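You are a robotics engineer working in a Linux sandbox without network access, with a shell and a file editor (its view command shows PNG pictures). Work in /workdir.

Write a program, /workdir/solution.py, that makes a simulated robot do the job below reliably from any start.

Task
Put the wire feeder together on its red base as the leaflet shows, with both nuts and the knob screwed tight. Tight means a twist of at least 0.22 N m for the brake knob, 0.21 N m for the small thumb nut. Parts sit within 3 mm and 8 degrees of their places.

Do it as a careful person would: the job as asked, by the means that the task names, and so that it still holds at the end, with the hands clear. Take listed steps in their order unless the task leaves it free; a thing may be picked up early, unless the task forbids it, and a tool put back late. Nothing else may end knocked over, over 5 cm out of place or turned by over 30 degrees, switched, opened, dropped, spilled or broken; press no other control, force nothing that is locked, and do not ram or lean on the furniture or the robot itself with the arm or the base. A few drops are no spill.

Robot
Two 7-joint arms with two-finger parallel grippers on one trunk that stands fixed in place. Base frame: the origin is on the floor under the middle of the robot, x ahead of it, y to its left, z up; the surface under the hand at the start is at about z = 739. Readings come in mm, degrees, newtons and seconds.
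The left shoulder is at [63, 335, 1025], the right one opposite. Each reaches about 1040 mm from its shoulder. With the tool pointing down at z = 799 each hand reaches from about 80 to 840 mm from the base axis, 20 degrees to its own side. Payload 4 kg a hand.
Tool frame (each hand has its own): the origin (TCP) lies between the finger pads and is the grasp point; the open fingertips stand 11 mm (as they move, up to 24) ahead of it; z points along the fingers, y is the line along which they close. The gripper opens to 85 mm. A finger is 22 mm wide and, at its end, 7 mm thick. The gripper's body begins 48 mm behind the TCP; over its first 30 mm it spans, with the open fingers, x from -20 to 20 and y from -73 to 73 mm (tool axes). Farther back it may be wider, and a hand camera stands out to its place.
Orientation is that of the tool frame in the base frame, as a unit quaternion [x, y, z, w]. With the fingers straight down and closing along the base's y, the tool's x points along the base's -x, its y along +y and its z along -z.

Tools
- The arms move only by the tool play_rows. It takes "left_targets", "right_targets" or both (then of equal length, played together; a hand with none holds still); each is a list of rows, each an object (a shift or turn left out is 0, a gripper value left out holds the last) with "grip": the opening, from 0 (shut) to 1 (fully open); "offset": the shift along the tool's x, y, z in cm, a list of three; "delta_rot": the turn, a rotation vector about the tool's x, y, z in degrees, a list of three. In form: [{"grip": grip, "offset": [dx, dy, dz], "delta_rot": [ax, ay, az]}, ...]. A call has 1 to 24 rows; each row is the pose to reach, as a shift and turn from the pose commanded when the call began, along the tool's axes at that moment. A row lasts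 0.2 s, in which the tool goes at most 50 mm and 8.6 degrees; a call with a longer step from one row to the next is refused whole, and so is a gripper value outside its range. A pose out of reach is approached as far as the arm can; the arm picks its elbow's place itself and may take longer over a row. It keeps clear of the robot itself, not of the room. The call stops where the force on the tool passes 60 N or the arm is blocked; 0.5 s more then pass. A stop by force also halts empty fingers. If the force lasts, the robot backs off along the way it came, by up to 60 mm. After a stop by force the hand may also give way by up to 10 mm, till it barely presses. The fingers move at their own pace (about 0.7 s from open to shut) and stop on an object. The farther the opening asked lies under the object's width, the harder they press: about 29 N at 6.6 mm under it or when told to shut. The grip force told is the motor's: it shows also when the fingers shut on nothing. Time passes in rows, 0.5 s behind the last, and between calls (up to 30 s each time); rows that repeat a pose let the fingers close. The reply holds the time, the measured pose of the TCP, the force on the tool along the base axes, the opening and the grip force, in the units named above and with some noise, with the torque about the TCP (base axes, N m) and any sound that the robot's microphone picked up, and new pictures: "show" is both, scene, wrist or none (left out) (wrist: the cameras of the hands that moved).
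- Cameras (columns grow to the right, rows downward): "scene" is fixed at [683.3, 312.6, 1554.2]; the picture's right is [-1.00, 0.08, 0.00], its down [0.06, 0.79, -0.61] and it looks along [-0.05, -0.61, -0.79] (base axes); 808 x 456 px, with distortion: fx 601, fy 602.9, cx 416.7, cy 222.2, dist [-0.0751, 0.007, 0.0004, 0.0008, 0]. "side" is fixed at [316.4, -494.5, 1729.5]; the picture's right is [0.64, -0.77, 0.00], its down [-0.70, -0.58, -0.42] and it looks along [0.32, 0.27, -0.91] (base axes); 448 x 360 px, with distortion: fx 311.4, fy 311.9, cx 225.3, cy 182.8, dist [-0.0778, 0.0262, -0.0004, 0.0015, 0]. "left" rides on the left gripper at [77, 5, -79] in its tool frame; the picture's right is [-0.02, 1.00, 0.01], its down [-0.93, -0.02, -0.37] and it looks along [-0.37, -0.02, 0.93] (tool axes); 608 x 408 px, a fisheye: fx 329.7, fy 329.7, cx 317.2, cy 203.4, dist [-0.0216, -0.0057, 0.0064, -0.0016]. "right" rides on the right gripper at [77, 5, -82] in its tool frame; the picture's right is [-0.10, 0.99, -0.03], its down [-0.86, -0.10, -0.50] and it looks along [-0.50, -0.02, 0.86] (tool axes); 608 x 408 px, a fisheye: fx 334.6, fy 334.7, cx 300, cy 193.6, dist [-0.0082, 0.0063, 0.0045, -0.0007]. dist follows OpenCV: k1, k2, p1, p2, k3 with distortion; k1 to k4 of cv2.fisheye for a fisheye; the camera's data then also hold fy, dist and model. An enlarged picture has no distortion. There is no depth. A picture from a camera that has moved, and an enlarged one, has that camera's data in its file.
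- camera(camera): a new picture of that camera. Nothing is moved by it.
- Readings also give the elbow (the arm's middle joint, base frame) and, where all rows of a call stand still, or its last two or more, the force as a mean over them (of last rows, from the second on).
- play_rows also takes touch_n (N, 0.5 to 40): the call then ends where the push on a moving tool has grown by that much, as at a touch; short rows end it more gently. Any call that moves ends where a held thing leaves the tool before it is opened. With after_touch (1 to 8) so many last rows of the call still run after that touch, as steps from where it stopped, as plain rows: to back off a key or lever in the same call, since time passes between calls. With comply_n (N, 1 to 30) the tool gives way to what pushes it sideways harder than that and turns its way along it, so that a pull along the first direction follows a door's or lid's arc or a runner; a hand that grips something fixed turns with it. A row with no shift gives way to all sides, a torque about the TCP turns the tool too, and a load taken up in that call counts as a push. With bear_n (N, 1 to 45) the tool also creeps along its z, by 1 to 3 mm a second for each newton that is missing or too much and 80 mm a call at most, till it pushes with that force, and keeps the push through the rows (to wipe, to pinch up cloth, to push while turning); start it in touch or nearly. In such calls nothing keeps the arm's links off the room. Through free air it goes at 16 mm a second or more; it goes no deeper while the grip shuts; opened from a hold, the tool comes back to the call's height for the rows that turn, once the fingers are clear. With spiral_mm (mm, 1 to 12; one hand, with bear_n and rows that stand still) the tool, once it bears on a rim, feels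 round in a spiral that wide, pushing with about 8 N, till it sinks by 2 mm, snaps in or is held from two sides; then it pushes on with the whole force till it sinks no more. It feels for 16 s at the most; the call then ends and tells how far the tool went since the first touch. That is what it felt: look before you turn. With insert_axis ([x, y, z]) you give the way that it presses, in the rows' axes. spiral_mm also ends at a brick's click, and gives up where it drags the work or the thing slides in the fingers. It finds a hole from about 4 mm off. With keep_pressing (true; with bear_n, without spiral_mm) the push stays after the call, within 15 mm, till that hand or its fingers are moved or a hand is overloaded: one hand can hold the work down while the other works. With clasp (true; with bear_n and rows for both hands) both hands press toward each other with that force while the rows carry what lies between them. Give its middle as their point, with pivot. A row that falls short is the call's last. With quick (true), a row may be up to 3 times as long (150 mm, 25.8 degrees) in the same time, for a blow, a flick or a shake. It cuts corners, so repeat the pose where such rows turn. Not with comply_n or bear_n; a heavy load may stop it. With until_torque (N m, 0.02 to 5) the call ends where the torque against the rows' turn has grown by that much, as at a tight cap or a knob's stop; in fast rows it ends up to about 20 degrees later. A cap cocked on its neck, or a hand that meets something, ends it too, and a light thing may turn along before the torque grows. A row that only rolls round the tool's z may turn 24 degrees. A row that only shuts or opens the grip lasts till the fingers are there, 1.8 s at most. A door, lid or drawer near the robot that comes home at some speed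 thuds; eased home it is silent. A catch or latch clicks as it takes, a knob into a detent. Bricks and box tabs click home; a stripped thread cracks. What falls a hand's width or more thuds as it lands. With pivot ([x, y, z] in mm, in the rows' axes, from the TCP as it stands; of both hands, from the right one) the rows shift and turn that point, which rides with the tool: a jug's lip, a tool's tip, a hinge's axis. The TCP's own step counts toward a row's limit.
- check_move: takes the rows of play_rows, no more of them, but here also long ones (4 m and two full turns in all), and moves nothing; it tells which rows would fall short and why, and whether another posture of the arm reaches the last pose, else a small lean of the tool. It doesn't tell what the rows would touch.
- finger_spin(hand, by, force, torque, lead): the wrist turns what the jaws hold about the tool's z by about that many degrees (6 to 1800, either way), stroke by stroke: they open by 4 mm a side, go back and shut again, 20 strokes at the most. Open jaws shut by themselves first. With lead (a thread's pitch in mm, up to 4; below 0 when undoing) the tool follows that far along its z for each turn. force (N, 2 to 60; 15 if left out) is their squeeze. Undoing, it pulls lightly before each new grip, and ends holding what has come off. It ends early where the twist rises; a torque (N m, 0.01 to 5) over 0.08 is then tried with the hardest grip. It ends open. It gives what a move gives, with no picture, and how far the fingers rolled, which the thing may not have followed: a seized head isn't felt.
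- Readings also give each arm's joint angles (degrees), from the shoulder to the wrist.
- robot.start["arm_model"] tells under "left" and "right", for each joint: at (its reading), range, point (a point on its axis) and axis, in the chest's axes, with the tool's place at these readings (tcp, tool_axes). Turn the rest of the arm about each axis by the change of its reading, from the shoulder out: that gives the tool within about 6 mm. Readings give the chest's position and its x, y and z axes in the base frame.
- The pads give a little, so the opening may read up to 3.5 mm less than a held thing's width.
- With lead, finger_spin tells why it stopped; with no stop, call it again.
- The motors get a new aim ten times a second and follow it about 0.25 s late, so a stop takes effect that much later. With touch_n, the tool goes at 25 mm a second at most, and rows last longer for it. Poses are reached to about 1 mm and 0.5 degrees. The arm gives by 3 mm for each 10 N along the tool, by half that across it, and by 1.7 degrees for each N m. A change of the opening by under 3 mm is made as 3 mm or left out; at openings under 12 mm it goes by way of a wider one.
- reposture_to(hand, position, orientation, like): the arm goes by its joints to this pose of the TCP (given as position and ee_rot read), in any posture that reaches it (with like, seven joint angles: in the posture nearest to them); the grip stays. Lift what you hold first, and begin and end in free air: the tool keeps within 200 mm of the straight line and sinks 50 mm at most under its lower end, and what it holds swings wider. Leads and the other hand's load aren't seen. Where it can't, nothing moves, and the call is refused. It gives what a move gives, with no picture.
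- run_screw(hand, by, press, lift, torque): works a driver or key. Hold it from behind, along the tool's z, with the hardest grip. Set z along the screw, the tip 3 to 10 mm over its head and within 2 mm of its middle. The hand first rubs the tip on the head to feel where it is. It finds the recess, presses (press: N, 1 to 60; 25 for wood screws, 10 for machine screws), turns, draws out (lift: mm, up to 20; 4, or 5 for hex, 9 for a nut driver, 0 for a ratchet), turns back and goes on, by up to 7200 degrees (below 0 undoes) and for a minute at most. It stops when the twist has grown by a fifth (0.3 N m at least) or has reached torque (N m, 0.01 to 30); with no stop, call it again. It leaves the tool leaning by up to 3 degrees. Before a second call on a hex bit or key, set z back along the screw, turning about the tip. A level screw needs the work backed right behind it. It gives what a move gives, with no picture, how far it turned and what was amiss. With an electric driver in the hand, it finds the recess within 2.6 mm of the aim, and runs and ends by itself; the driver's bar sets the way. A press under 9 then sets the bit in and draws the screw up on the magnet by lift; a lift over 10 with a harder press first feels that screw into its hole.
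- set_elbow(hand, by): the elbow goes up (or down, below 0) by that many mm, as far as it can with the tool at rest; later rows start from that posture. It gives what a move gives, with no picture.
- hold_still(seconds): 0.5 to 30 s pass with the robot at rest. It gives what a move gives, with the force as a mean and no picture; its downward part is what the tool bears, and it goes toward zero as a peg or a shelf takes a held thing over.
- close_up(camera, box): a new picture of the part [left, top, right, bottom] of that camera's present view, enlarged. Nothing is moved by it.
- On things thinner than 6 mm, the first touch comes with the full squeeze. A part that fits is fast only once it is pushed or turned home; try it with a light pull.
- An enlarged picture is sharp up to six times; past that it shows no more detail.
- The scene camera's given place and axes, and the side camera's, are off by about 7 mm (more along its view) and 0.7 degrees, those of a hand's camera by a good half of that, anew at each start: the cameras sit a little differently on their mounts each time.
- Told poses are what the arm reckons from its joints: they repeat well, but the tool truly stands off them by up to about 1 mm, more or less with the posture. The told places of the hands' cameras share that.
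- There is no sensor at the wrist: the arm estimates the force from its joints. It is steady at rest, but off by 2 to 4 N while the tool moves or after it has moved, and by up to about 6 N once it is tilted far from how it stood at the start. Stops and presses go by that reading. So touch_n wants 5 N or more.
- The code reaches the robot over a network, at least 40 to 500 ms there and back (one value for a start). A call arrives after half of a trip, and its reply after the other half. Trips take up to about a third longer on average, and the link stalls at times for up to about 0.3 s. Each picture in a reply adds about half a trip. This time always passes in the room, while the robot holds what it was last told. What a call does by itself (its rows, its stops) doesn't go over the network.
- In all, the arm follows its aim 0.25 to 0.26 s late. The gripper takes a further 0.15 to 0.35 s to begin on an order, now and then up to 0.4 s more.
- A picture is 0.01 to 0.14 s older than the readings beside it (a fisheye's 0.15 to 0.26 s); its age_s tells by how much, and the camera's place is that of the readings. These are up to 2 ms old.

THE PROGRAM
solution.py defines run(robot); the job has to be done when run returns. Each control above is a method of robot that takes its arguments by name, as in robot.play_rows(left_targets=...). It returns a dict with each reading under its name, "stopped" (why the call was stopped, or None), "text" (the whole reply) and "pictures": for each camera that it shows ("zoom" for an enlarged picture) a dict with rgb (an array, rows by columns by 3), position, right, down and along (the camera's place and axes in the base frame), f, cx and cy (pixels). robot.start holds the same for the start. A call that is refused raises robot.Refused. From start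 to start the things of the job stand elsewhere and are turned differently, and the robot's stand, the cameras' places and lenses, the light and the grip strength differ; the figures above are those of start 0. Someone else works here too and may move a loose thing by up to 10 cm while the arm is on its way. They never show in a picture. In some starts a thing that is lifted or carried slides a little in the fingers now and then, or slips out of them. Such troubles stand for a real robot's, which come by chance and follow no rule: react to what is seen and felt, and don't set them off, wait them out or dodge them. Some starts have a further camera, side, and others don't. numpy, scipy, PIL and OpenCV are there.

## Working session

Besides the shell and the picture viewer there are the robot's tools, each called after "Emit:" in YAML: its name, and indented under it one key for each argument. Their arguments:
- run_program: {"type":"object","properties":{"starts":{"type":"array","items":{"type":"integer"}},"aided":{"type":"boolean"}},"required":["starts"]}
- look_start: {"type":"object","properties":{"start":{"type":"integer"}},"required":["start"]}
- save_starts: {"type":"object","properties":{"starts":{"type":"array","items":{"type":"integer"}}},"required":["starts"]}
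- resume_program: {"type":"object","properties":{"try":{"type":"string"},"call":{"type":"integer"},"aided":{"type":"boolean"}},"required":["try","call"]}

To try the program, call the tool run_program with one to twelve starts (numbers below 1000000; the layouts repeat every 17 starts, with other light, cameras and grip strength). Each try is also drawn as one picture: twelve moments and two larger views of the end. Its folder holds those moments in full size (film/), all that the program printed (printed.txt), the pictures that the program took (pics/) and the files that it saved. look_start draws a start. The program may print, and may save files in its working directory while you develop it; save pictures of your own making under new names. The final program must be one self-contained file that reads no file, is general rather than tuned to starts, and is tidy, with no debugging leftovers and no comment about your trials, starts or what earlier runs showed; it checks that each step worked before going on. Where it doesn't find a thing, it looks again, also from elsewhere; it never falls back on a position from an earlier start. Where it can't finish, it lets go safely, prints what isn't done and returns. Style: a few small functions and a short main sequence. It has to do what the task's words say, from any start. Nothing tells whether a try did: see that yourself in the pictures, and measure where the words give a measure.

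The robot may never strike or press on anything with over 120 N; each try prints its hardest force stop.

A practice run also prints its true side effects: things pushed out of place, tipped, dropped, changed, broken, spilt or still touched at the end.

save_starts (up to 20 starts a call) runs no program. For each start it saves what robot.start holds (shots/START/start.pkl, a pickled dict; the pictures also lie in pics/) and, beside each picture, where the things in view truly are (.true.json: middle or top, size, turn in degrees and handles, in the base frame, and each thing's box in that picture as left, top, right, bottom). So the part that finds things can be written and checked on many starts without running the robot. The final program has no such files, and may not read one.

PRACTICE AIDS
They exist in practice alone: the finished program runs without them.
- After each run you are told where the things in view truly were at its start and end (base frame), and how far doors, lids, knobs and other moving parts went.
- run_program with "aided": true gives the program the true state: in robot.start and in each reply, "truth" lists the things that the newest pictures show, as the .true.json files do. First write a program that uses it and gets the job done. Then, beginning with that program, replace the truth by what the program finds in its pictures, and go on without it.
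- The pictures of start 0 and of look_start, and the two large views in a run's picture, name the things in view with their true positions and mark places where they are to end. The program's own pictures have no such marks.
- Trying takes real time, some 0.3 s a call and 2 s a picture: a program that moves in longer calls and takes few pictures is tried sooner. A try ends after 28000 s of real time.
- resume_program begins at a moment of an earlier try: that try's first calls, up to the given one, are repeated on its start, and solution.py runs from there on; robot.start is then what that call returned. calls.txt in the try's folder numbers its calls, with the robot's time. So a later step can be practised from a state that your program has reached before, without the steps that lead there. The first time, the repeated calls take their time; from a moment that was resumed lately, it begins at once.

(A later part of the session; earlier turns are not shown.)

```bash
cd /workdir && cat src/10_geometry.py src/20_kit.py src/30_view.py src/40_hand.py
```

```text
"""Assembles the wire feeder on its red base, in the order of the leaflet.

Lengths are in mm and angles in degrees; a pose is a 4 x 4 matrix in the robot's base frame.
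The kit is described at its nominal size; the pose of a thing also holds the kit's measured scale.
"""
import contextlib
import functools
import itertools
import math
from dataclasses import dataclass

import cv2
import numpy as np
from numpy.linalg import inv, norm
from scipy import ndimage
from scipy.optimize import least_squares
from scipy.spatial import cKDTree
from scipy.spatial.transform import Rotation


class Setback(Exception):
    """A step did not work out; it may be tried again after a new look."""


def best_first(scored):
    return sorted(scored, key=lambda item: -item[0])


# ---------------------------------------------------------------- geometry

def pose(shift=(0, 0, 0), turn=(0, 0, 0), scale=1.0):
    T = np.eye(4)
    T[:3, :3] = scale * cv2.Rodrigues(np.radians(np.array(turn, float)))[0]
    T[:3, 3] = shift
    return T


def moved(T, points):
    return np.asarray(points, float) @ T[:3, :3].T + T[:3, 3]


def nudged(T, shift=(0, 0, 0), turn=(0, 0, 0), scale=1.0):
    """T shifted, and turned about its own origin, along the base axes."""
    return pose(T[:3, 3] + shift, turn, scale) @ pose(-T[:3, 3]) @ T


def lifted(T, by):
    return nudged(T, (0, 0, by))


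def apart(A, B):
    return norm(A[:3, 3] - B[:3, 3])


def way_between(A, B):
    """The shift and the turn from A to B, along the axes of A."""
    way = inv(A) @ B
    return way[:3, 3], Rotation.from_matrix(way[:3, :3]).as_rotvec(degrees=True)


def bearing(v):
    return math.degrees(math.atan2(v[1], v[0]))


def wrapped(angle):
    return (angle + 180) % 360 - 180


def unit(v):
    return v / norm(v, axis=-1, keepdims=True)


def tool_pose(position, heading, tilt=0.0):
    """Fingers down, the camera on the side of `heading`, the fingers then swung that way by `tilt`."""
    return pose(position, (0, 0, heading)) @ pose(turn=(180, 0, 0)) @ pose(turn=(0, tilt, 0))


def lathe(*rings, at=(0, 0)):
    """Points of upright circles, each given as (radius, height)."""
    a = np.linspace(0, 2 * np.pi, 48, endpoint=False)
    return np.concatenate([np.c_[at[0] + r * np.cos(a), at[1] + r * np.sin(a), 0 * a + z] for r, z in rings])


def block(x, y, z):
    return np.array(list(itertools.product(x, y, z)), float)


def filled(corners, step):
    """Points all over the faces of a block, which may taper."""
    grid = block(*(np.linspace(0, 1, math.ceil(side / step) + 1) for side in np.ptp(corners, axis=0)))
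    grid = grid[(grid % 1 == 0).any(1)]
    return (1 - abs(grid[:, None] - block((0, 1), (0, 1), (0, 1)))).prod(2) @ corners


# ---------------------------------------------------------------- the kit

TABLE_GUESS = 739.0
PLATE_TOP = 10.0
COLLAR_RADIUS = 8.0
GREEN_BAND = 12.0
PLATE = block((-137.2, 137.2), (-44.65, 44.65), (2.8, 9.8))
PINS = [(-2.7 + 20 * i, -11.5 if i % 2 else 11.5) for i in range(5)]
POSTS = [(-14.7, -22.0), (89.3, -22.0)]
SOCKETS = [(-46.7, 0.0), (121.3, 0.0)]
SPINDLE = [(-94.65, 0.0)]
SOCKET_WALLS = [block((x - 9.3, x + 9.3), (-12.3, 12.3), (9.8, 19.8)) for x, _ in SOCKETS]
TIPS = [lathe((radius, z), at=at) for places, radius, z in
        ((POSTS, 6.05, 33.35), (PINS, 2.1, 32.35), (POSTS, 2, 53.4), (SPINDLE, 3, 72.6)) for at in places]
BASE_OUTLINES = [(PLATE, 1)] + [(solid, -1) for solid in SOCKET_WALLS] + [(solid, 0) for solid in TIPS]
BASE_POINTS = np.concatenate(
    [filled(solid, 4) for solid in [PLATE] + SOCKET_WALLS]
    + [lathe(*((radius, z) for z in range(top, 10, -3)), at=at)[::6]
       for places, radius, top in ((PINS, 3, 32), (POSTS, 6, 33), (POSTS, 3, 53), (SPINDLE, 5, 72)) for at in places])


@dataclass(eq=False)
class Kind:
    """One step of the leaflet. A part's frame lies at its middle, with z up as it is to sit."""
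    name: str
    size: tuple
    bevel: float
    bore: float          # the radius of its holes
    colour: tuple        # warmth, greenness and brightness against the table
    places: list         # where it goes on the base
    seat: float          # the height of its underside there
    mouth: float         # the height at which its pin or socket begins
    toe: float           # how far over its underside the fingertips take it
    holes: tuple = ((0, 0),)
    collar: float = 0.0  # the height of a narrow collar under it
    ride: float = 2.5    # how far over its seat it may stop when lowered
    turns: int = 0       # how often it is then turned round
    pitch: float = 0.0
    twist: float = 0.0   # what makes it tight, in N m

    def __post_init__(self):
        self.half = x, y, z = np.array(self.size) / 2
        self.round = x == y
        collar = [lathe((COLLAR_RADIUS, 0.4 - z))] if self.collar else []
        if self.round:
            body = [lathe((x, self.collar + self.bevel - z), (x, z - self.bevel), (x - self.bevel, z))] + collar
            self.points = lathe(*((x, level) for level in np.linspace(-z, z, 6)), (0.6 * x, z))
            self.normals = np.r_[lathe((1, 0)), [(0, 0, 1), (0, 0, -1)]]
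        else:
            corners = block((-x, x), (-y, y), (-z, z))
            body = [corners - self.bevel * np.sign(corners) * cut for cut in 1 - np.eye(3)]
            self.points, self.normals = filled(corners, 3), np.r_[np.eye(3), -np.eye(3)]
        rims = [lathe((self.bore, level), at=at) for at in self.holes for level in (z - 0.9, 0.9 - z)]
        self.outlines = [(solid, 0) for solid in [np.concatenate(body)] + rims + collar]
        sides = [] if x > 3 * z else [(0, 90, 0)] if self.round else [(0, 90, 0), (90, 0, 0)]
        self.faces = [pose(turn=turn) for turn in [(0, 0, 0)] + sides + [(180, 0, 0)] * len(collar)]


@dataclass(eq=False)
class Part:
    kind: Kind
    T: np.ndarray

    @property
    def way_up(self):
        """1 when upright, 0 on its side, -1 upside down."""
        return round(self.T[2, 2])

    @property
    def upright(self):
        return unit(self.T[:3, 2])[2] > 0.9999

    @property
    def points(self):
        return moved(self.T, self.kind.points)

    @property
    def bottom(self):
        return self.points[:, 2].min()

    @property
    def top(self):
        return self.points[:, 2].max()

    @property
    def period(self):
        """The turn about the upright after which it looks the same; 0 if it does so after any."""
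        if self.way_up:
            return 0 if self.kind.round else 360 if self.kind.holes else 180
        return 360 if self.kind.collar else 180

    def encloses(self, points, margin):
        return (abs(moved(inv(self.T), points)) < self.kind.half + margin).all(-1)


LEAFLET = [
    Kind("brass bush", (14, 14, 10), 0.35, 3.4, (0.8, 0.2, -0.15), PINS, seat=10, mouth=32.4, toe=2),
    Kind("roller", (22, 22, 12), 0.8, 3.4, (-1.0, 0, 0.15), PINS, seat=20, mouth=32.4, toe=4.5),
    Kind("wire guide", (12, 18, 34), 0.6, 0, (0, 0, 0.4), SOCKETS, seat=10, mouth=20, toe=17, holes=()),
    Kind("cover", (131, 55, 8), 0, 3.7, (0.9, 0.12, -0.1), [(37.3, -4)], seat=33, mouth=53.4, toe=1.5, holes=((-52, -18), (52, -18))),
    Kind("thumb nut", (26, 26, 13.5), 0.9, 3.35, (0, 0, 0), POSTS, seat=41, mouth=53.4, toe=5, collar=3.5, ride=8.7, turns=8, pitch=1.0, twist=0.21),
    Kind("cork ring", (44, 44, 9), 0.7, 5.5, (0.7, 0.12, 0.05), SPINDLE, seat=10, mouth=72.6, toe=2),
    Kind("spool", (52, 52, 30), 0, 5.5, (0, 0, 0.4), SPINDLE, seat=19, mouth=72.6, toe=2),
    Kind("pressure ring", (36, 36, 9), 0.7, 5.5, (0, 0, 0.1), SPINDLE, seat=49, mouth=72.6, toe=2, ride=6, turns=1),
    Kind("brake knob", (34, 34, 14), 1.0, 4.35, (0, 0, -0.85), SPINDLE, seat=58, mouth=72.6, toe=5, collar=4, ride=11, turns=9, pitch=1.25, twist=0.22),
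]


# ---------------------------------------------------------------- pictures

def camera_pose(picture):
    T = pose(picture["position"])
    T[:3, :3] = Rotation.from_matrix(np.c_[picture["right"], picture["down"], picture["along"]]).as_matrix()
    return T


def warped(image, H, size):
    return cv2.warpPerspective(image, H, size, flags=cv2.WARP_INVERSE_MAP | cv2.INTER_LINEAR, borderMode=cv2.BORDER_REPLICATE)


def blurred(image, sigma):
    return cv2.GaussianBlur(image, (0, 0), sigma)


def edge_directions(shade):
    """The doubled direction of the edges as a vector, of length near 1 on the crest of a clear edge."""
    gx, gy = (cv2.Sobel(shade, cv2.CV_32F, *order, scale=1 / 8) for order in ((1, 0), (0, 1)))
    power = gx * gx + gy * gy
    return np.array([gx * gx - gy * gy, 2 * gx * gy]) / (cv2.dilate(power, np.ones((5, 5))) + 0.022 ** 2)


def turned_away(T, solid, eye):
    """Whether the solid is a mere rim, on a face that the eye doesn't see."""
    return np.ptp(solid[:, 2]) == 0 and unit(moved(inv(T), eye) - solid[0])[2] * np.sign(solid[0, 2]) < 0.3


def redness(rgb):
    return (rgb[..., 0] - rgb[..., 1]) / (rgb[..., 0] + rgb[..., 1] + 20)


class View:
    """An enlarged picture of a hand's camera."""

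    def __init__(self, hand, picture):
        self.hand, self.told = hand, camera_pose(picture)
        self.rgb = blurred(picture["rgb"].astype(np.float32), 0.7)
        self.shade = np.log(self.rgb.min(2) + 25)
        self.brightness = np.median(self.rgb[::8, ::8].max(2))
        self.K = np.array([[picture["f"], 0, picture["cx"]], [0, picture["f"], picture["cy"]], [0, 0, 1]])
        self.tool = self.told @ inv(hand.mount)
        self.clear = np.zeros(self.rgb.shape[:2], np.uint8)
        self.clear[4:-4, 4:-4] = 1
        for solid in finger_blocks(hand.width):
            self.hide(self.tool, solid, hand.doubt)

    @property
    def T(self):
        return self.told @ self.hand.correction

    @property
    def eye(self):
        return self.T[:3, 3]

    def pixels(self, points):
        p = moved(inv(self.T), points) @ self.K.T
        return p[..., :2] / np.maximum(p[..., 2:], 1)

    def from_plane(self, z):
        """The homography from (x, y) at height z to pixels."""
        P = self.K @ inv(self.T)[:3]
        return np.c_[P[:, :2], P[:, 2] * z + P[:, 3]]

    def colours(self, uv):
        return cv2.remap(self.rgb, uv.astype(np.float32), None, cv2.INTER_LINEAR, borderMode=cv2.BORDER_REPLICATE)

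    def tones(self, points):
        """The colours at these points, as shares of the table's."""
        return (np.minimum(self.colours(self.pixels(points)[None])[0] / self.hand.tint, 255) + 10) / (self.brightness + 10)

    def hide(self, T, solid, margin):
        corners = self.pixels(moved(T, solid + margin * np.sign(solid - solid.mean(0))))
        cv2.fillConvexPoly(self.clear, cv2.convexHull(corners.clip(-3e4, 3e4).astype(np.int32)), 0)

    def shows(self, uv):
        u, v = uv.clip(0, np.array(self.clear.shape[::-1]) - 1).astype(int).T
        return self.clear[v, u] > 0

    def outline(self, T, solid):
        """Points of a convex solid along its outline, with the outline's outward normals in the picture."""
        uv = self.pixels(moved(T, solid))
        i = cv2.convexHull(uv.astype(np.float32), returnPoints=False)[:, 0]
        j = np.roll(i, -1)
        side = uv[j] - uv[i]
        length = norm(side, axis=1) + 1e-9
        ends = np.cumsum(length)
        way = np.linspace(0, ends[-1], int(np.clip(ends[-1] / 5, 24, 240)), endpoint=False)
        k = np.searchsorted(ends, way, side="right")
        rest = ((ends[k] - way) / length[k])[:, None]
        points = solid[i[k]] * rest + solid[j[k]] * (1 - rest)
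        seen = self.shows(self.pixels(moved(T, points)))
        return points[seen], (np.c_[side[k, 1], -side[k, 0]] / length[k, None])[seen]

    def edges(self, uv, normals, reach, red_inside):
        """How far along each normal the best edge lies (NaN: none); red_inside is 1, -1, or 0 for any edge."""
        t = np.arange(-reach - 3, reach + 4)
        rgb = self.colours(uv[:, None] + normals[:, None] * t[:, None])
        slope = norm(rgb[:, 3:-1] - rgb[:, 1:-3], axis=2)
        before, here, after = slope[:, :-2], slope[:, 1:-1], slope[:, 2:]
        merit = np.sqrt(here)
        if red_inside:
            merit = red_inside * (redness(rgb[:, 1:-5]) - redness(rgb[:, 5:-1])) - 0.1
        merit = merit * (here >= np.maximum(before, after)) * (here > 6) * np.exp(-0.5 * (t[3:-3] / reach) ** 2)
        exact = t[3:-3] + 0.5 * (before - after) / np.minimum(before - 2 * here + after, -1e-6)
        return np.where(merit.max(1) > 0, exact[np.arange(len(uv)), merit.argmax(1)], np.nan)


class Chart:
    """A level square round a point, cut into cells, onto which pictures are laid."""

    def __init__(self, middle, reach, cell):
        self.corner, self.cell, self.size = np.subtract(middle, (reach, reach, 0)), cell, (round(2 * reach / cell),) * 2

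    def cells(self, points):
        return np.round((points - self.corner)[..., :2] / self.cell).clip(0, self.size[0] - 1).astype(np.int32)

    def cast(self, points, eye):
        """Where the eye sees these points on the chart's level."""
        return eye + (points - eye) * (self.corner[2] - eye[2]) / (points[..., 2:] - eye[2])

    def laid(self, view, image):
        x, y, z = self.corner
        return warped(image, view.from_plane(z) @ [[self.cell, 0, x], [0, self.cell, y], [0, 0, 1]], self.size)

    def edges(self, views):
        """The directions of the edges on which the views agree."""
        shown = [self.laid(view, view.clear) for view in views]
        total = sum(valid * edge_directions(self.laid(view, view.shade)) for view, valid in zip(views, shown))
        return total / np.maximum(sum(shown), min(len(views), 3))

    def covered(self, parts, views):
        """The cells that these parts cover in any of the views, or nearly so."""
        mask = np.zeros(self.size, np.uint8)
        for part, view in itertools.product(parts, views):
            if view.shows(view.pixels(part.T[:3, 3])):
                cv2.fillConvexPoly(mask, cv2.convexHull(self.cells(self.cast(part.points, view.eye))), 1)
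        return cv2.dilate(mask, np.ones((7, 7))) > 0

    def peaks(self, image, least):
        """The heights and places of the image's peaks, the highest first."""
        cells = np.argwhere((image > least) & (image == cv2.dilate(image, np.ones((21, 21)))))
        return best_first((image[v, u], self.corner + (u * self.cell, v * self.cell, 0)) for v, u in cells)[:60]


def fit_outlines(views, outlines, place, slack, reaches):
    """Adjusts the parameters of place(x) till the outlines lie on edges in all views.

    `slack` is how far each parameter may be expected to go from zero.
    Returns the pose and the share of each outline in sight that lies on an edge.
    """
    x, slack = np.zeros(len(slack)), np.array(slack, float)

    def misses(x):
        T = place(x)
        return [((view.pixels(moved(T, points)) - found) * normals).sum(1) for view, points, normals, found, _ in pairs]

    for reach in reaches:
        T, pairs = place(x), []
        for view, (number, (solid, red_inside)) in itertools.product(views, enumerate(outlines)):
            if turned_away(T, solid, view.eye):
                continue
            points, normals = view.outline(T, solid)
            uv = view.pixels(moved(T, points))
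            if len(uv) and np.ptp(uv, axis=0).max() > reach:
                found = uv + normals * view.edges(uv, normals, reach, red_inside)[:, None]
                pairs.append((view, points, normals, found, number))
        x = least_squares(lambda x: np.nan_to_num(np.concatenate(misses(x) + [x / slack])), x,
                          loss="cauchy", f_scale=reach / 5, x_scale=slack, max_nfev=15).x
    hits = {0: []}
    for pair, miss in zip(pairs, misses(x)):
        hits.setdefault(pair[-1], []).extend(abs(miss) < 0.6 * reaches[-1])
    return place(x), np.array([np.mean(on_edge + [0.5]) for on_edge in hits.values()])


# ---------------------------------------------------------------- the arms

UPPER_ARM, FOREARM, WRIST_TO_TCP = 420.8, 314.4, 309.5
FULLY_OPEN = 85.0


def fingertip(width):
    """How far ahead of the TCP the fingertips are at this opening."""
    return math.sqrt(57.5 ** 2 - (min(width, FULLY_OPEN) / 2 - 5.5) ** 2) - 33.1


def finger_blocks(width):
    w, tip = width / 2, fingertip(width)
    link = block((-14, 14), (w, w + 31), (-68 - w / 2, tip - 38))
    link[2::4, 1] = 66
    one = [block((-11, 11), (w, w + 7), (tip - 38, tip)), block((-8, 8), (w + 7, w + 13), (tip - 38, tip - 6)),
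           link, block((-14, 14), (40, 66), (-90, -68 - w / 2)), block((-20, 20), (0, 40), (-90, -48))]
    return one + [solid * (1, -1, 1) for solid in one]


@functools.cache
def hand_points(width):
    """Points all over the fingers, the gripper's body, its cameras and the wrist."""
    boxes = [block((-54, -32), (-20, 20), (-119, -81)), block((38, 100), (-19, 19), (-120, -78)), block((38, 76), (-47, 47), (-168, -133))]
    body = lathe(*((38 if z > -200 else 43, z) for z in range(-340, -89, 10)))[::2]
    return np.concatenate([body] + [filled(solid, np.interp(solid[:, 2].mean(), (-70, 0), (10, 3.5))) for solid in finger_blocks(width) + boxes])


class Hand:
    def __init__(self, robot, side):
        self.robot, self.side, self.sign = robot, side, 1 if side == "left" else -1
        self.shoulder = np.array([60.0, 330.0 * self.sign, robot.start["chest position"][2]])
        self.note(robot.start)
        self.aim = self.T
        place = (330, 520, 1100) if side == "left" else (380, -230, 1100)
        self.rest = tool_pose(place, self.outward(place))
        self.lens = robot.start["pictures"][side]
        self.mount = inv(self.T) @ camera_pose(self.lens)
        self.correction, self.doubt, self.tint = np.eye(4), 7.0, np.ones(3)

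    def note(self, reply):
        self.T = pose(reply[self.side + "_position"])
        self.T[:3, :3] = Rotation.from_quat(reply[self.side + "_ee_rot"]).as_matrix()
        self.width, self.joints = reply[self.side + "_width"], np.array(reply[self.side + "_joint angles"])
        self.stopped = reply["stopped"]

    def posture(self, T):
        """The joint angles for a tool pose with the elbow straight up, or None if it is out of reach."""
        arm = moved(T, (0, 0, -WRIST_TO_TCP)) - self.shoulder
        span, swing = norm(arm), bearing(arm)
        if not 360 < span < 726:
            return None
        lift = math.degrees(math.acos(arm[2] / span)
                            - math.acos((UPPER_ARM ** 2 + span ** 2 - FOREARM ** 2) / (2 * UPPER_ARM * span)))
        elbow = math.degrees(math.acos((span ** 2 - UPPER_ARM ** 2 - FOREARM ** 2) / (2 * UPPER_ARM * FOREARM)))
        R = pose(turn=(0, -lift - elbow, 0)) @ pose(turn=(0, 0, -swing)) @ T
        roll = (bearing(R[:, 2]) + 90) % 180 - 90
        R = pose(turn=(0, 0, -roll)) @ R
        bend, spin = bearing((R[2, 2], R[0, 2])), bearing((-R[1, 1], -R[1, 0]))
        if abs(bend) > 110 or abs(spin) > 150:
            return None
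        return np.array([-self.sign * swing, lift, 0, elbow, self.sign * roll, bend, self.sign * spin])

    def tool_at(self, joints):
        a, b, c, d, e, f, g = joints * (-self.sign, 1, self.sign, 1, self.sign, 1, self.sign)
        T = pose(self.shoulder)
        for roll, bend, length in ((a, b, UPPER_ARM), (c, d, FOREARM), (e, f, WRIST_TO_TCP)):
            T = T @ pose(turn=(0, 0, roll)) @ pose(turn=(0, bend, 0)) @ pose((0, 0, length))
        return T @ pose(turn=(0, 0, g + 180))

    def outward(self, point):
        return bearing(np.asarray(point)[:2] - self.shoulder[:2])

    def drawn_back(self, T, z, reach, straighten):
        """The pose raised to at least z, brought within `reach` of the shoulder and rid of a share of its tilt."""
        arm, tilt = T[:2, 3] - self.shoulder[:2], np.degrees(np.cross(T[:3, 2], (0, 0, 1)))
        return nudged(T, (*(unit(arm) * min(0, reach - norm(arm))), max(0, z - T[2, 3])), -straighten * tilt)

    def sweep(self, start, end):
        """The tool's poses between two postures."""
        count = math.ceil((abs(end - start) * (1, 1, 1, 1, 0.5, 0.5, 0.15)).max() / 1.5)
        return map(self.tool_at, np.linspace(start, end, count + 1)[1:])

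    def route(self, joints, goal, is_free, splits=3):
        """Poses through which the arm can swing from this posture to the goal; None if it finds none."""
        start, end = self.tool_at(joints), self.posture(goal)
        if end is None or not is_free(goal):
            return None
        if all(T[2, 3] > min(start[2, 3], goal[2, 3]) - 25 and is_free(T) for T in self.sweep(joints, end)):
            return [goal]
        straight, swung = start @ pose(*np.divide(way_between(start, goal), 2)), self.tool_at((joints + end) / 2)
        for middle in (straight, lifted(swung, straight[2, 3] - swung[2, 3])) if splits else ():
            first = self.route(joints, middle, is_free, splits - 1)
            if second := first and self.route(self.posture(middle), goal, is_free, splits - 1):
                return first + second
        return None

    def swing_to(self, T, splits=2):
        """A long move, made by the joints so that the elbow stays up and off the walls."""
        joints = self.posture(T)
        if joints is None or splits < 0:
            raise Setback("the arm finds no way")
        try:
            self.note(self.robot.reposture_to(hand=self.side, position=T[:3, 3].tolist(), like=joints.tolist(),
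                                              orientation=Rotation.from_matrix(T[:3, :3]).as_quat().tolist()))
        except self.robot.Refused:
            self.swing_to(self.tool_at((self.joints + joints) / 2), splits - 1)
            self.swing_to(T, splits - 1)
        self.aim = self.T if self.stopped else T
        if self.stopped:
            raise Setback(f"the arm was stopped: {self.stopped}")

    def park(self):
        self.swing_to(self.rest)

    def play(self, rows, **options):
        self.note(self.robot.play_rows(**{self.side + "_targets": rows}, **options))
        step = pose(10 * np.array(rows[-1].get("offset", (0, 0, 0))), rows[-1].get("delta_rot", (0, 0, 0)))
        self.aim = self.T if self.stopped else self.aim @ step

    def glide_to(self, T, step=25.0, rest=0, **options):
        """A straight move by `step` mm a row, with `rest` rows of standstill at its end."""
        shift, turn = way_between(self.aim, T)
        count = max(math.ceil(max(norm(shift) / step, norm(turn) / 6)), 1)
        shares = np.minimum(np.arange(1, count + rest + 1) / count, 1)
        self.play([{"offset": (shift * s / 10).round(2).tolist(), "delta_rot": (turn * s).round(1).tolist()}
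                   for s in shares[:24]], **options)
        if len(shares) > 24 and not self.stopped:
            self.glide_to(T, step, rest, **options)

    def level_to(self, z, **options):
        self.glide_to(lifted(self.aim, z - self.aim[2, 3]), **options)

    def feel_for_hole(self):
        """Feels round in a spiral, pressing lightly; True if the tool sank."""
        before = self.T[2, 3]
        self.play([{}] * 10, bear_n=8, spiral_mm=2)
        self.aim = nudged(self.aim, (self.T - self.aim)[:3, 3])
        return self.T[2, 3] < before - 1.5

    def grip(self, width):
        self.play([{"grip": min(float(width) / FULLY_OPEN, 1.0)}])

    def look(self, points, margin):
        """An enlarged picture of these points and a margin round them, taken once the arm is at rest."""
        self.note(self.robot.hold_still(seconds=0.5))
        p = moved(inv(self.T @ self.mount @ self.correction), np.atleast_2d(points))
        size, f = np.array(self.lens["rgb"].shape[1::-1]), self.lens["f"]
        uv = (self.lens["cx"], self.lens["cy"]) + f * unit(p[:, :2]) * np.arccos(unit(p)[:, 2:])
        middle = np.clip((uv.min(0) + uv.max(0)) / 2, 20, size - 20)
        half = np.min([np.ptp(uv, axis=0) / 2 + f * math.atan2(margin, norm(p.mean(0))), middle, size - middle], 0)
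        box = np.r_[middle - half, middle + half].astype(int).tolist()
        return View(self, self.robot.close_up(camera=self.side, box=box)["pictures"]["zoom"])

    def viewpoint(self, target, distance, heading, tilt):
        """The tool pose that has the target this far from the camera, in the part of its view free of fingers."""
        T = tool_pose(target, heading, tilt)
        return T @ pose(-self.mount[:3, 3] - distance * unit(np.array([-0.22, 0, 1])))
```

```bash
cd /workdir && cat src/50_base.py src/60_room.py src/70_parts.py src/80_bench.py
```

```text
# ---------------------------------------------------------------- finding the base

WORK_MIDDLE, WORK_REACH = (650, -160), 650


def scan_table(hand, variant):
    """Overlapping pictures of the whole work area; each variant takes them from other places."""
    views, columns = [], list(enumerate(np.linspace(-1, 1, 7)))
    for x_eye, x_target, row in ((400, 500, columns), (540, 820, columns[::-1])):
        for number, across in row:
            stagger = 35 * (-1) ** (number + variant)
            eye = np.array([x_eye + stagger, -10 + 230 * across, TABLE_GUESS + 450 + 30 * (variant % 3)])
            target = np.array([x_target, -130 + 470 * across, TABLE_GUESS])
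            sight = target - eye
            tilt = 12 + math.degrees(math.acos(-unit(sight)[2]))
            T = hand.viewpoint(target, norm(sight), bearing(sight), tilt)
            if hand.posture(T) is not None:
                hand.swing_to(T)
                views.append(hand.look(target, 0.55 * norm(sight)))
    return views


def spot_base(views):
    """The place, direction (but for a half turn) and rough scale of the long red plate."""
    chart, votes, found = Chart((*WORK_MIDDLE, TABLE_GUESS + PLATE_TOP), WORK_REACH, 3), 0, []
    for view in views:
        red, valid = redness(chart.laid(view, view.rgb)), chart.laid(view, view.clear) > 0
        votes = votes + valid * np.sign(red - np.median(red[valid]) - 0.16)
    around = chart.cell * np.stack(np.meshgrid(range(-60, 61), range(-60, 61), 0), -1)[:, :, 0]
    for turn, scale in itertools.product(range(0, 180, 2), (0.93, 0.98, 1.03, 1.08)):
        T = pose(turn=(0, 0, turn), scale=scale)
        outside = (abs(moved(inv(T), around)) - PLATE[-1])[..., :2].max(-1)
        plate, rim = outside < 0, abs(outside - 10) < 10
        likeness = cv2.filter2D(np.float32(votes > 0), -1, plate / plate.sum() - rim / rim.sum())
        found += [(score, nudged(T, (*at[:2], TABLE_GUESS))) for score, at in chart.peaks(likeness, 0.35)]
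    if not found:
        raise Setback("the red base is not in sight")
    return best_first(found)[0][1]


def find_base(views):
    guess = spot_base(views)
    fits = [fit_outlines(views, BASE_OUTLINES, lambda x: nudged(guess, x[:3], (0, 0, flip + x[3]), 1 + x[4]),
                         (10, 10, 10, 5, 0.05), (20, 12, 8)) for flip in (0, 180)]
    return max(fits, key=lambda fit: fit[1].sum())[0]


def find_base_again(views, base):
    seen = spot_base(views)
    turn = (bearing(seen[:, 0]) - bearing(base[:, 0]) + 90) % 180 - 90
    guess = nudged(base, (*(seen - base)[:2, 3], 0), (0, 0, turn))
    return fit_outlines(views, BASE_OUTLINES, lambda x: nudged(guess, (x[0], x[1], 0), (0, 0, x[2])), (10, 10, 5), (20, 10, 5))[0]


def calibrate(hand, base, far_views):
    """Looks at the base from all sides, and finds how the camera truly sits and where the base is."""
    middle, views = moved(base, (0, 0, PLATE_TOP)), list(far_views)
    for distance, turn, tilt in ((240, 135, 0), (310, 45, 0), (240, -45, 0), (260, -80, 45), (310, -135, 0)):
        hand.swing_to(hand.viewpoint(middle, distance, hand.outward(middle) + turn, tilt))
        views.append(hand.look(middle, 160))

    def place(x):
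        hand.correction = pose(x[5:8], x[8:])
        return nudged(base, x[:3], (0, 0, x[3]), 1 + x[4])

    base, support = fit_outlines(views, BASE_OUTLINES, place, (10, 10, 10, 5, 0.05, 5, 5, 5, 1, 1, 1), (24, 14, 8, 4, 3))
    if support.mean() < 0.5:
        raise Setback("the pictures of the base do not agree")
    table = np.median([view.rgb[::8, ::8] for view in views[len(far_views):]], (0, 1, 2))
    hand.doubt, hand.tint = 0.7, table / table.max()
    return base


# ---------------------------------------------------------------- what is in the way

AMPLE, SCANT = 12.0, 2.5


def relief(views, table):
    """Points on the edges of all that stands on the table: along each ray, the level at which the views agree."""
    eye = pose(np.mean([view.eye for view in views], 0), (180, 0, 0)) @ pose(turn=(0, 32, 0))
    P, size, details = np.array([[260, 0, 300], [0, 260, 380], [0, 0, 1]]) @ inv(eye)[:3], (580, 840), []
    for view in views:
        detail = blurred(view.shade, 1.0) - blurred(view.shade, 2.2)
        details.append(view.clear * detail / np.sqrt(blurred(detail ** 2, 3) + 0.005 ** 2))
    levels = table + np.arange(-20, 300, 4)
    best, usual, level, picture = np.zeros((4, *size[::-1]), np.float32)
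    for z in levels:
        count, total, power = np.zeros((3, *size[::-1]), np.float32)
        for view, detail in zip(views, details):
            H = view.from_plane(z) @ inv(np.c_[P[:, :2], P[:, 2] * z + P[:, 3]])
            layer = warped(detail, H, size)
            count += layer != 0
            total += layer
            power += layer ** 2
        agreement = blurred((total ** 2 - power) / np.maximum(count - 1, 1), 2) / (blurred(power, 2) + 0.05 * count + 0.3)
        usual += np.maximum(agreement, 0) / len(levels)
        better = agreement > best
        best[better], level[better], picture[better] = agreement[better], z, (total / (count + 0.01))[better]
    sure = np.where((best > 0.55) & (usual < 0.4 * best), level, 0).astype(np.int16)
    cv2.filterSpeckles(sure, 0, 90, 5)
    v, u = np.nonzero((sure > 0) & (np.hypot(*np.gradient(picture)) > 0.45))
    rays = np.c_[u, v, np.ones(len(u))] @ inv(P[:, :3]).T
    points = eye[:3, 3] + rays * ((level[v, u] - eye[2, 3]) / rays[:, 2])[:, None]
    return points[np.unique(points // 3, axis=0, return_index=True)[1]]


def walls_in(points, table, base):
    """The walls along the table's right and far edges, as rows (a, b, c) with a x + b y + c > 0 on this side."""
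    edges = points[abs(points[:, 2] - table) < 10, :2]
    right, lines = edges[edges[:, 1] < base[1, 3] - 100], []
    for angle in np.radians(np.arange(-30, 30, 0.25)):
        inward = np.array([-math.sin(angle), math.cos(angle)])
        counts, offsets = np.histogram(right @ inward, np.arange(-1500, 500, 2))
        counts = np.convolve(counts, np.ones(5), "same")
        lines.append((counts.max(), *inward, -offsets[counts.argmax()] - 3))
    _, a, b, c = max(lines)
    return np.array([[a, b, c], [-b, a, np.percentile(edges @ (b, -a), 99) - 10]])


def standing(points, table):
    """Those points that are joined to the table; the others are mismatches."""
    points = points[points[:, 2] > table + 6]
    cells = tuple(((points - points.min(0)) // 12).astype(int).T)
    grid = np.zeros(np.max(cells, 1) + 1, bool)
    grid[cells] = True
    groups = ndimage.label(grid, np.ones((3, 3, 3)))[0][cells]
    return points[np.isin(groups, groups[points[:, 2] < table + 45])]


class Obstacles:
    def __init__(self, points, walls, table):
        self.tree, self.walls, self.table = cKDTree(points), walls, table

    def distances(self, points, most):
        to_things = self.tree.query(points, distance_upper_bound=most)[0]
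        to_walls = (points[:, :2] @ self.walls[:, :2].T + self.walls[:, 2]).min(1)
        return np.minimum(np.minimum(to_things, to_walls), most)

    def room(self, T, shape):
        """The least free space round points that ride with the tool; those far up the hand need more."""
        points, margin = moved(T, shape), 0.07 * np.clip(10 - shape[:, 2], 0, 250)
        if (points[:, 2] - self.table < 0.6 * margin - 0.5).any():
            return -math.inf
        return min((self.distances(points, 30) - margin).min(), AMPLE)


# ---------------------------------------------------------------- finding the parts

def agreement(chart, edges, part, eye):
    """For each cell of the chart, how well the edges suit the part's outlines if the eye sees its middle there."""
    solids = [solid for solid, _ in part.kind.outlines if not turned_away(part.T, solid, eye)]
    shadows = [(chart.cast(moved(part.T, solid), eye) - chart.cast(part.T[:3, 3], eye))[:, :2] / chart.cell for solid in solids]
    reach, weights, stencil = int(abs(shadows[0]).max()) + 4, [1.0] + [0.35] * (len(solids) - 1), 0
    for weight, shadow in zip(weights, shadows):
        image = np.zeros((8 * reach + 4,) * 2, np.float32)
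        cv2.fillConvexPoly(image, cv2.convexHull((4 * (shadow + reach) + 2).astype(np.int32)), 1.0)
        outline = edge_directions(cv2.resize(image, None, fx=0.25, fy=0.25, interpolation=cv2.INTER_AREA))
        stencil = stencil + weight / sum(weights) * outline / norm(outline, axis=0).sum()
    return sum(cv2.filter2D(layer, -1, kernel) for layer, kernel in zip(edges, stencil))


def hues(views, points):
    """The warmth, greenness and brightness at these points against the table's, as logarithms."""
    shown = [view for view in views if view.shows(view.pixels(points)).mean() > 0.5] or views
    red, green, blue = np.log(np.median([view.tones(points) for view in shown], 0)).T
    return np.c_[red - blue, green - (red + blue) / 2, np.max([red, green, blue], 0).clip(max=0.4)]


def colour_likeness(views, part):
    """Near 1 if the colour is right and no leaves grow from the thing, as from a hub of the other kit."""
    face = moved(part.T, 0.72 * part.kind.points)
    if part.upright:
        face[:, 2] = part.top
    miss = (np.median(hues(views, face), 0) - part.kind.colour) / (0.25 + 0.35 * abs(part.kind.colour[0]), 0.3, 0.6)
    leaves = hues(views, part.T[:3, 3] + lathe((24, 0)))[:, 1] > 0.4
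    return math.exp(-(miss ** 4).sum()) * (not (leaves & np.roll(leaves, 24)).any())


def matches(views, sample, reach, cell):
    """Scored sightings of the sample's shape within `reach` of it, on the same face and level; the best first."""
    kind, middle = sample.kind, sample.T[:3, 3]
    chart = Chart((*middle[:2], middle[2] if kind.round and not sample.way_up else sample.top - 0.5), reach, cell)
    edges, eye = chart.edges(views), views[0].eye if len(views) == 1 else middle + (0, 0, 1e6)
    best, turns = np.zeros((2, *chart.size), np.float32)
    for turn in np.arange(0, sample.period or 1, math.degrees(2.2 * cell / kind.half.max())):
        score = agreement(chart, edges, Part(kind, nudged(sample.T, turn=(0, 0, turn))), eye)
        turns[score > best], best = turn, np.maximum(best, score)
    return [(score, Part(kind, nudged(sample.T, at - chart.cast(middle, eye), (0, 0, turns.T[tuple(chart.cells(at))]))))
            for score, at in chart.peaks(best, 0.15)]


def best_fit(view, guess):
    """How well a close view bears out that a part lies about as guessed, and its pose put right."""
    size, found = guess.kind.half.max(), []
    near = [part for _, part in matches([view], guess, 1.5 * size + 25, max(0.4, size / 50)) if apart(part.T, guess.T) < 14]
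    for part, turn in itertools.product([guess] + near[:3], range(0, guess.period or 1, 180)):
        T, support = fit_outlines([view], part.kind.outlines, lambda x: nudged(part.T, (*x[:2], 0), (0, 0, turn + x[2])),
                                  (2, 2, 3), (16, 10, 6, 4))
        found.append((support.mean(), Part(part.kind, T)))
    return best_first(found)[0]


def locate(views, kind, centres, scale):
    """Scored poses of a part that may lie or lean in any way, with its middle at one of the centres."""
    middle, size, random = np.median(centres, 0), norm(kind.half), np.random.default_rng(0)
    chart, rough = Chart(middle, 100 + size, size / 18), []
    sights = [(view.eye, chart.edges([view]), chart.cells(chart.cast(centres, view.eye)) @ (1, chart.size[0])) for view in views]
    for number in range(200 if kind.round else 600):
        lean = pose(turn=(*random.normal(0, random.choice((2, 15, 30)), 2), 0))
        part = Part(kind, pose(middle, (0, 0, random.uniform(0, 360)), scale) @ lean @ kind.faces[number % len(kind.faces)])
        scores = sum(agreement(chart, edges, part, eye).take(cells) for eye, edges, cells in sights)
        rough.append((scores.max(), nudged(part.T, centres[scores.argmax()] - middle)))
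    for _, guess in best_first(rough)[:24]:
        T, support = fit_outlines(views, kind.outlines, lambda x: nudged(guess, x[:3], x[3:]),
                                  (5, 5, 5, 15, 15, 15), (round(6 + size / 4), 8, 5, 3))
        yield support.mean(), Part(kind, T)


def band_up(view, guide):
    """The pose of a wire guide with its z toward the end that has the green band."""
    girth = guide.kind.points[abs(guide.kind.points[:, 2]) < 1]
    facing = girth[np.argsort(norm(moved(guide.T, girth) - view.eye, axis=1))[:5]]
    heights = np.outer((1, -1), GREEN_BAND + np.arange(-3, 4)).ravel()
    greenest = max(heights, key=lambda z: np.median(hues([view], moved(guide.T, facing + (0, 0, z)))[:, 1]))
    return guide.T @ pose(turn=(180 * (greenest < 0), 0, 0))


# ---------------------------------------------------------------- the work bench

DETOURS = [(0, 1100), (110, 1100), (110, 800), (110, 700), (160, 620), (160, 520), (240, 620), (330, 500)]


def lacks(parts, kind):
    return sum(part.kind is kind for part in parts) < len(kind.places)


def beside(parts, points):
    """The points that belong to none of these parts."""
    for part in parts:
        points = points[cKDTree(part.points).query(points)[0] > 12 + 0.15 * part.kind.half.max()]
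    return points


class Bench:
    """What is known of the base, of the parts and of all that is in the way."""

    def __init__(self, hand):
        self.hand, self.base, self.clutter = hand, None, None
        self.loose, self.fitted, self.false_leads, self.hold = [], [], [], None

    @property
    def seated(self):
        return [Part(part.kind, self.base @ part.T) for part in self.fitted]

    @property
    def holding(self):
        return self.hold is not None and self.hold.width - 4 < self.hand.width < self.hold.opening - 3

    def off_plate(self, points, margin=0):
        return (abs(moved(inv(self.base), points)[..., :2]) > PLATE[-1, :2] + margin).any(-1)

    def survey(self, variant=0):
        """Looks over the whole table, and notes the base, the upright parts and all else that stands there."""
        self.retire()
        if not self.hold:
            self.hand.grip(FULLY_OPEN)
        self.views = scan_table(self.hand, variant)
        if self.base is None:
            self.base = calibrate(self.hand, find_base(self.views), self.views)
            self.table, self.scale = self.base[2, 3], norm(self.base[:3, 0])
            self.front = moved(self.base, PLATE)[:, 0].min()
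            self.chart = Chart((*WORK_MIDDLE, self.table + 8), WORK_REACH, 1.5)
        else:
            self.base = find_base_again(self.views, self.base)
        self.note_parts()
        points = beside(self.loose, relief(self.views, self.table))
        points = points[self.off_plate(points, 8)]
        self.walls = walls_in(points, self.table, self.base)
        self.others = standing(points[(points[:, :2] @ self.walls[:, :2].T + self.walls[:, 2] > 25).all(1)], self.table)

    def note_parts(self):
        """Notes the upright parts, and the places of edges that are neither theirs nor were there at first."""
        edges = norm(self.chart.edges(self.views), axis=0)
        self.loose = self.sightings(blurred(edges, 4) - (0 if self.clutter is None else self.clutter))
        rest = blurred(edges * ~self.chart.covered(self.loose + self.seated, self.views), 4)
        if self.clutter is None:
            self.clutter = 1.5 * cv2.dilate(rest, np.ones((5, 5))) + (edges == 0)
        self.strangers = self.chart.peaks(rest - self.clutter, 0.05)

    def resting(self, kind, face, xy, level):
        part = Part(kind, pose((*xy, level), scale=self.scale) @ face)
        return Part(kind, lifted(part.T, level - part.bottom))

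    def shapes(self, kind, face):
        """Scored shapes in the last survey that look like a part on that face."""
        for score, part in matches(self.views, self.resting(kind, face, WORK_MIDDLE, self.table), WORK_REACH, max(1, kind.half.max() / 30)):
            if self.off_plate(part.T[:3, 3]) and all(apart(part.T, T) > 15 for T in self.false_leads):
                yield score * colour_likeness(self.views, part) * 0.5 ** (apart(part.T, self.base) / 580) ** 6, part

    def sightings(self, novelty):
        """The likeliest upright parts, of each kind as many as are not yet on the base."""
        found, parts = [], []
        for kind in LEAFLET:
            for score, part in self.shapes(kind, np.eye(4)) if lacks(self.fitted, kind) else ():
                found.append((score if novelty.T[tuple(self.chart.cells(part.points).T)].max() > 0.04 else score / 2, part))
        for score, part in best_first(found):
            taken = any(other.encloses(part.T[:3, 3], (5, 5, 20)) for other in parts)
            if score > 0.18 and lacks(self.fitted + parts, part.kind) and not taken:
                parts.append(part)
        return parts

    def hiding_places(self, kind, mishap):
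        """Where a missing part may be, the likeliest first."""
        places = self.strangers + [(0.08, moved(self.base, (x, 0, 0))) for x in (-105, 0, 105)] + [(0.05, mishap)]
        places += [(score / 4, part.T[:3, 3]) for face in kind.faces for score, part in self.shapes(kind, face)
                   if not any(other.encloses(part.T[:3, 3], 12) for other in self.loose)]
        spots = []
        for _, place in best_first((weight - norm((place - mishap)[:2]) / 4000, place[:2]) for weight, place in places):
            if 280 < norm(place - self.hand.shoulder[:2]) < 1000 and place[0] > 250 and all(norm(place - spot) > 35 for spot in spots):
                spots.append(place)
        return [np.r_[spot, self.table] for spot in spots[:8]]

    def look_round(self, spot, margin):
        """Close views of a spot, from all sides that the hand can get to."""
        hand, obstacles = self.hand, self.obstacles()
        for side, tilt in itertools.product((-120, 120, 0, -220, 220), (15, 40, -10, 60, -30)):
            T = hand.viewpoint(spot, 260, hand.outward(spot), tilt) @ pose((0, side, 0))
            if hand.posture(T) is not None and obstacles.room(T, hand_points(FULLY_OPEN)) > 10 and self.way_to(T):
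                self.travel(T)
                yield hand.look(spot, margin)

    def search(self, kind, spot):
        """Scored poses of a part that may lie or lean in any way near a spot."""
        size = norm(kind.half)
        views = list(itertools.islice(self.look_round(spot + (0, 0, 20), 70 + size), 5))
        across, upward = np.arange(-65, 65, size / 11), np.arange(3, 90, size / 11)
        centres = spot + np.stack(np.meshgrid(across, across, upward), -1).reshape(-1, 3)
        centres = centres[(centres[:, 2] < self.table + size) | (self.obstacles().distances(centres, size) < size)]
        for part in self.loose + self.seated:
            centres = centres[~part.encloses(centres, 0)]
        return [(support + 0.1 * colour_likeness(views, part) - 0.2 / len(views), part)
                for support, part in (locate(views, kind, centres, self.scale) if len(views) > 1 else ())
                if part.bottom > self.table - 4 and not any(other.encloses(part.T[:3, 3], 0) for other in self.loose + self.seated)]

    def hunt(self, kind, mishap):
        """Seeks a part that the survey lacks, since it may have fallen over or onto something."""
        merit, part = 0.7, None
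        for spot in self.hiding_places(kind, mishap):
            merit, part = best_first([(merit, part)] + self.search(kind, spot))[0]
            if merit > 0.85:
                break
        if part:
            self.loose.append(part)
            self.others = beside([part], self.others)

    def inspect(self, part):
        """Takes a close look at a loose part and puts its pose right; True if it lay about as expected."""
        kind, view = part.kind, self.hand.look(part.points, 28)
        guesses = [part] + [self.resting(kind, face, part.T[:2, 3], part.bottom) for face in kind.faces[int(part.upright):]]
        fits = [(best_fit(view, guess), guess is part or guess.upright) for guess in guesses]
        merit, seen = best_first((support + 0.1 * likely, fit) for (support, fit), likely in fits)[0]
        if merit < 0.6:
            self.false_leads.append(part.T)
            raise Setback(f"the {kind.name} is not where it was seen")
        expected = apart(seen.T, part.T) < 6 and abs(seen.way_up) == abs(part.way_up)
        part.T = seen.T if kind.holes else band_up(view, seen)
        self.front = min(self.front, part.T[0, 3])
        return expected

    def check_base(self, seat):
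        """Finds the base anew from where the hand is; False if it is not where it was."""
        view = self.hand.look(moved(self.base, (*seat[:2, 3], PLATE_TOP)), 150)
        for part in self.seated + ([Part(self.hold.load.kind, view.tool @ self.hold.load.T)] if self.hold else []):
            view.hide(part.T, part.kind.points, 1.5)
        base, support = fit_outlines([view], BASE_OUTLINES, lambda x: nudged(self.base, (x[0], x[1], 0), (0, 0, x[2])),
                                     (2, 2, 1), (16, 8, 4, 3))
        if support[0] > 0.6:
            self.base = base
        return support[0] > 0.6

    def correct_level(self, error):
        """Takes in that a seat was felt this much higher than the pictures told."""
        by = 0.35 * np.clip(error, -1.2, 1.2)
        self.base, self.table = lifted(self.base, by), self.table + by
        for part in self.loose:
            part.T = lifted(part.T, by)

    def obstacles(self, without=None):
        parts = [part.points for part in self.loose + self.seated if part is not without]
        return Obstacles(np.concatenate([self.others, moved(self.base, BASE_POINTS)] + parts), self.walls, self.table)

    def retire(self):
        if self.base is None:
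            self.hand.park()
        else:
            self.travel(self.hand.rest)

    def way_to(self, goal):
        """The poses of the most direct way on which the hand and its load clear everything; None if there is none."""
        hand, obstacles = self.hand, self.obstacles()
        shape = np.concatenate([hand_points(round(hand.width))] + ([self.hold.load.points] if self.hold else []))
        needed = min(obstacles.room(hand.aim, shape), obstacles.room(goal, shape), 10) - 2
        for straighten, (height, reach) in itertools.product((0, 0.5, 1), DETOURS):
            way, joints = [hand.aim], hand.joints
            for T in [hand.drawn_back(end, self.table + height, reach, straighten) for end in (hand.aim, goal)] + [goal]:
                if np.allclose(T, way[-1]):
                    continue
                leg = hand.route(joints, T, lambda at: obstacles.room(at, shape) > needed)
                if leg is None:
                    break
                way, joints = way + leg, hand.posture(T)
            else:
                return way[1:]
        return None

    def travel(self, goal, opening=0):
        """Takes the hand to about `goal`."""
        hand = self.hand
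        if opening and abs(opening - hand.width) > 2:
            hand.grip(opening)
        way = [] if apart(hand.aim, goal) < 6 and abs(hand.aim - goal)[:3, :3].max() < 0.06 else self.way_to(goal)
        if way is None:
            raise Setback("there is no free way for the hand")
        for T in way:
            hand.swing_to(T)
```

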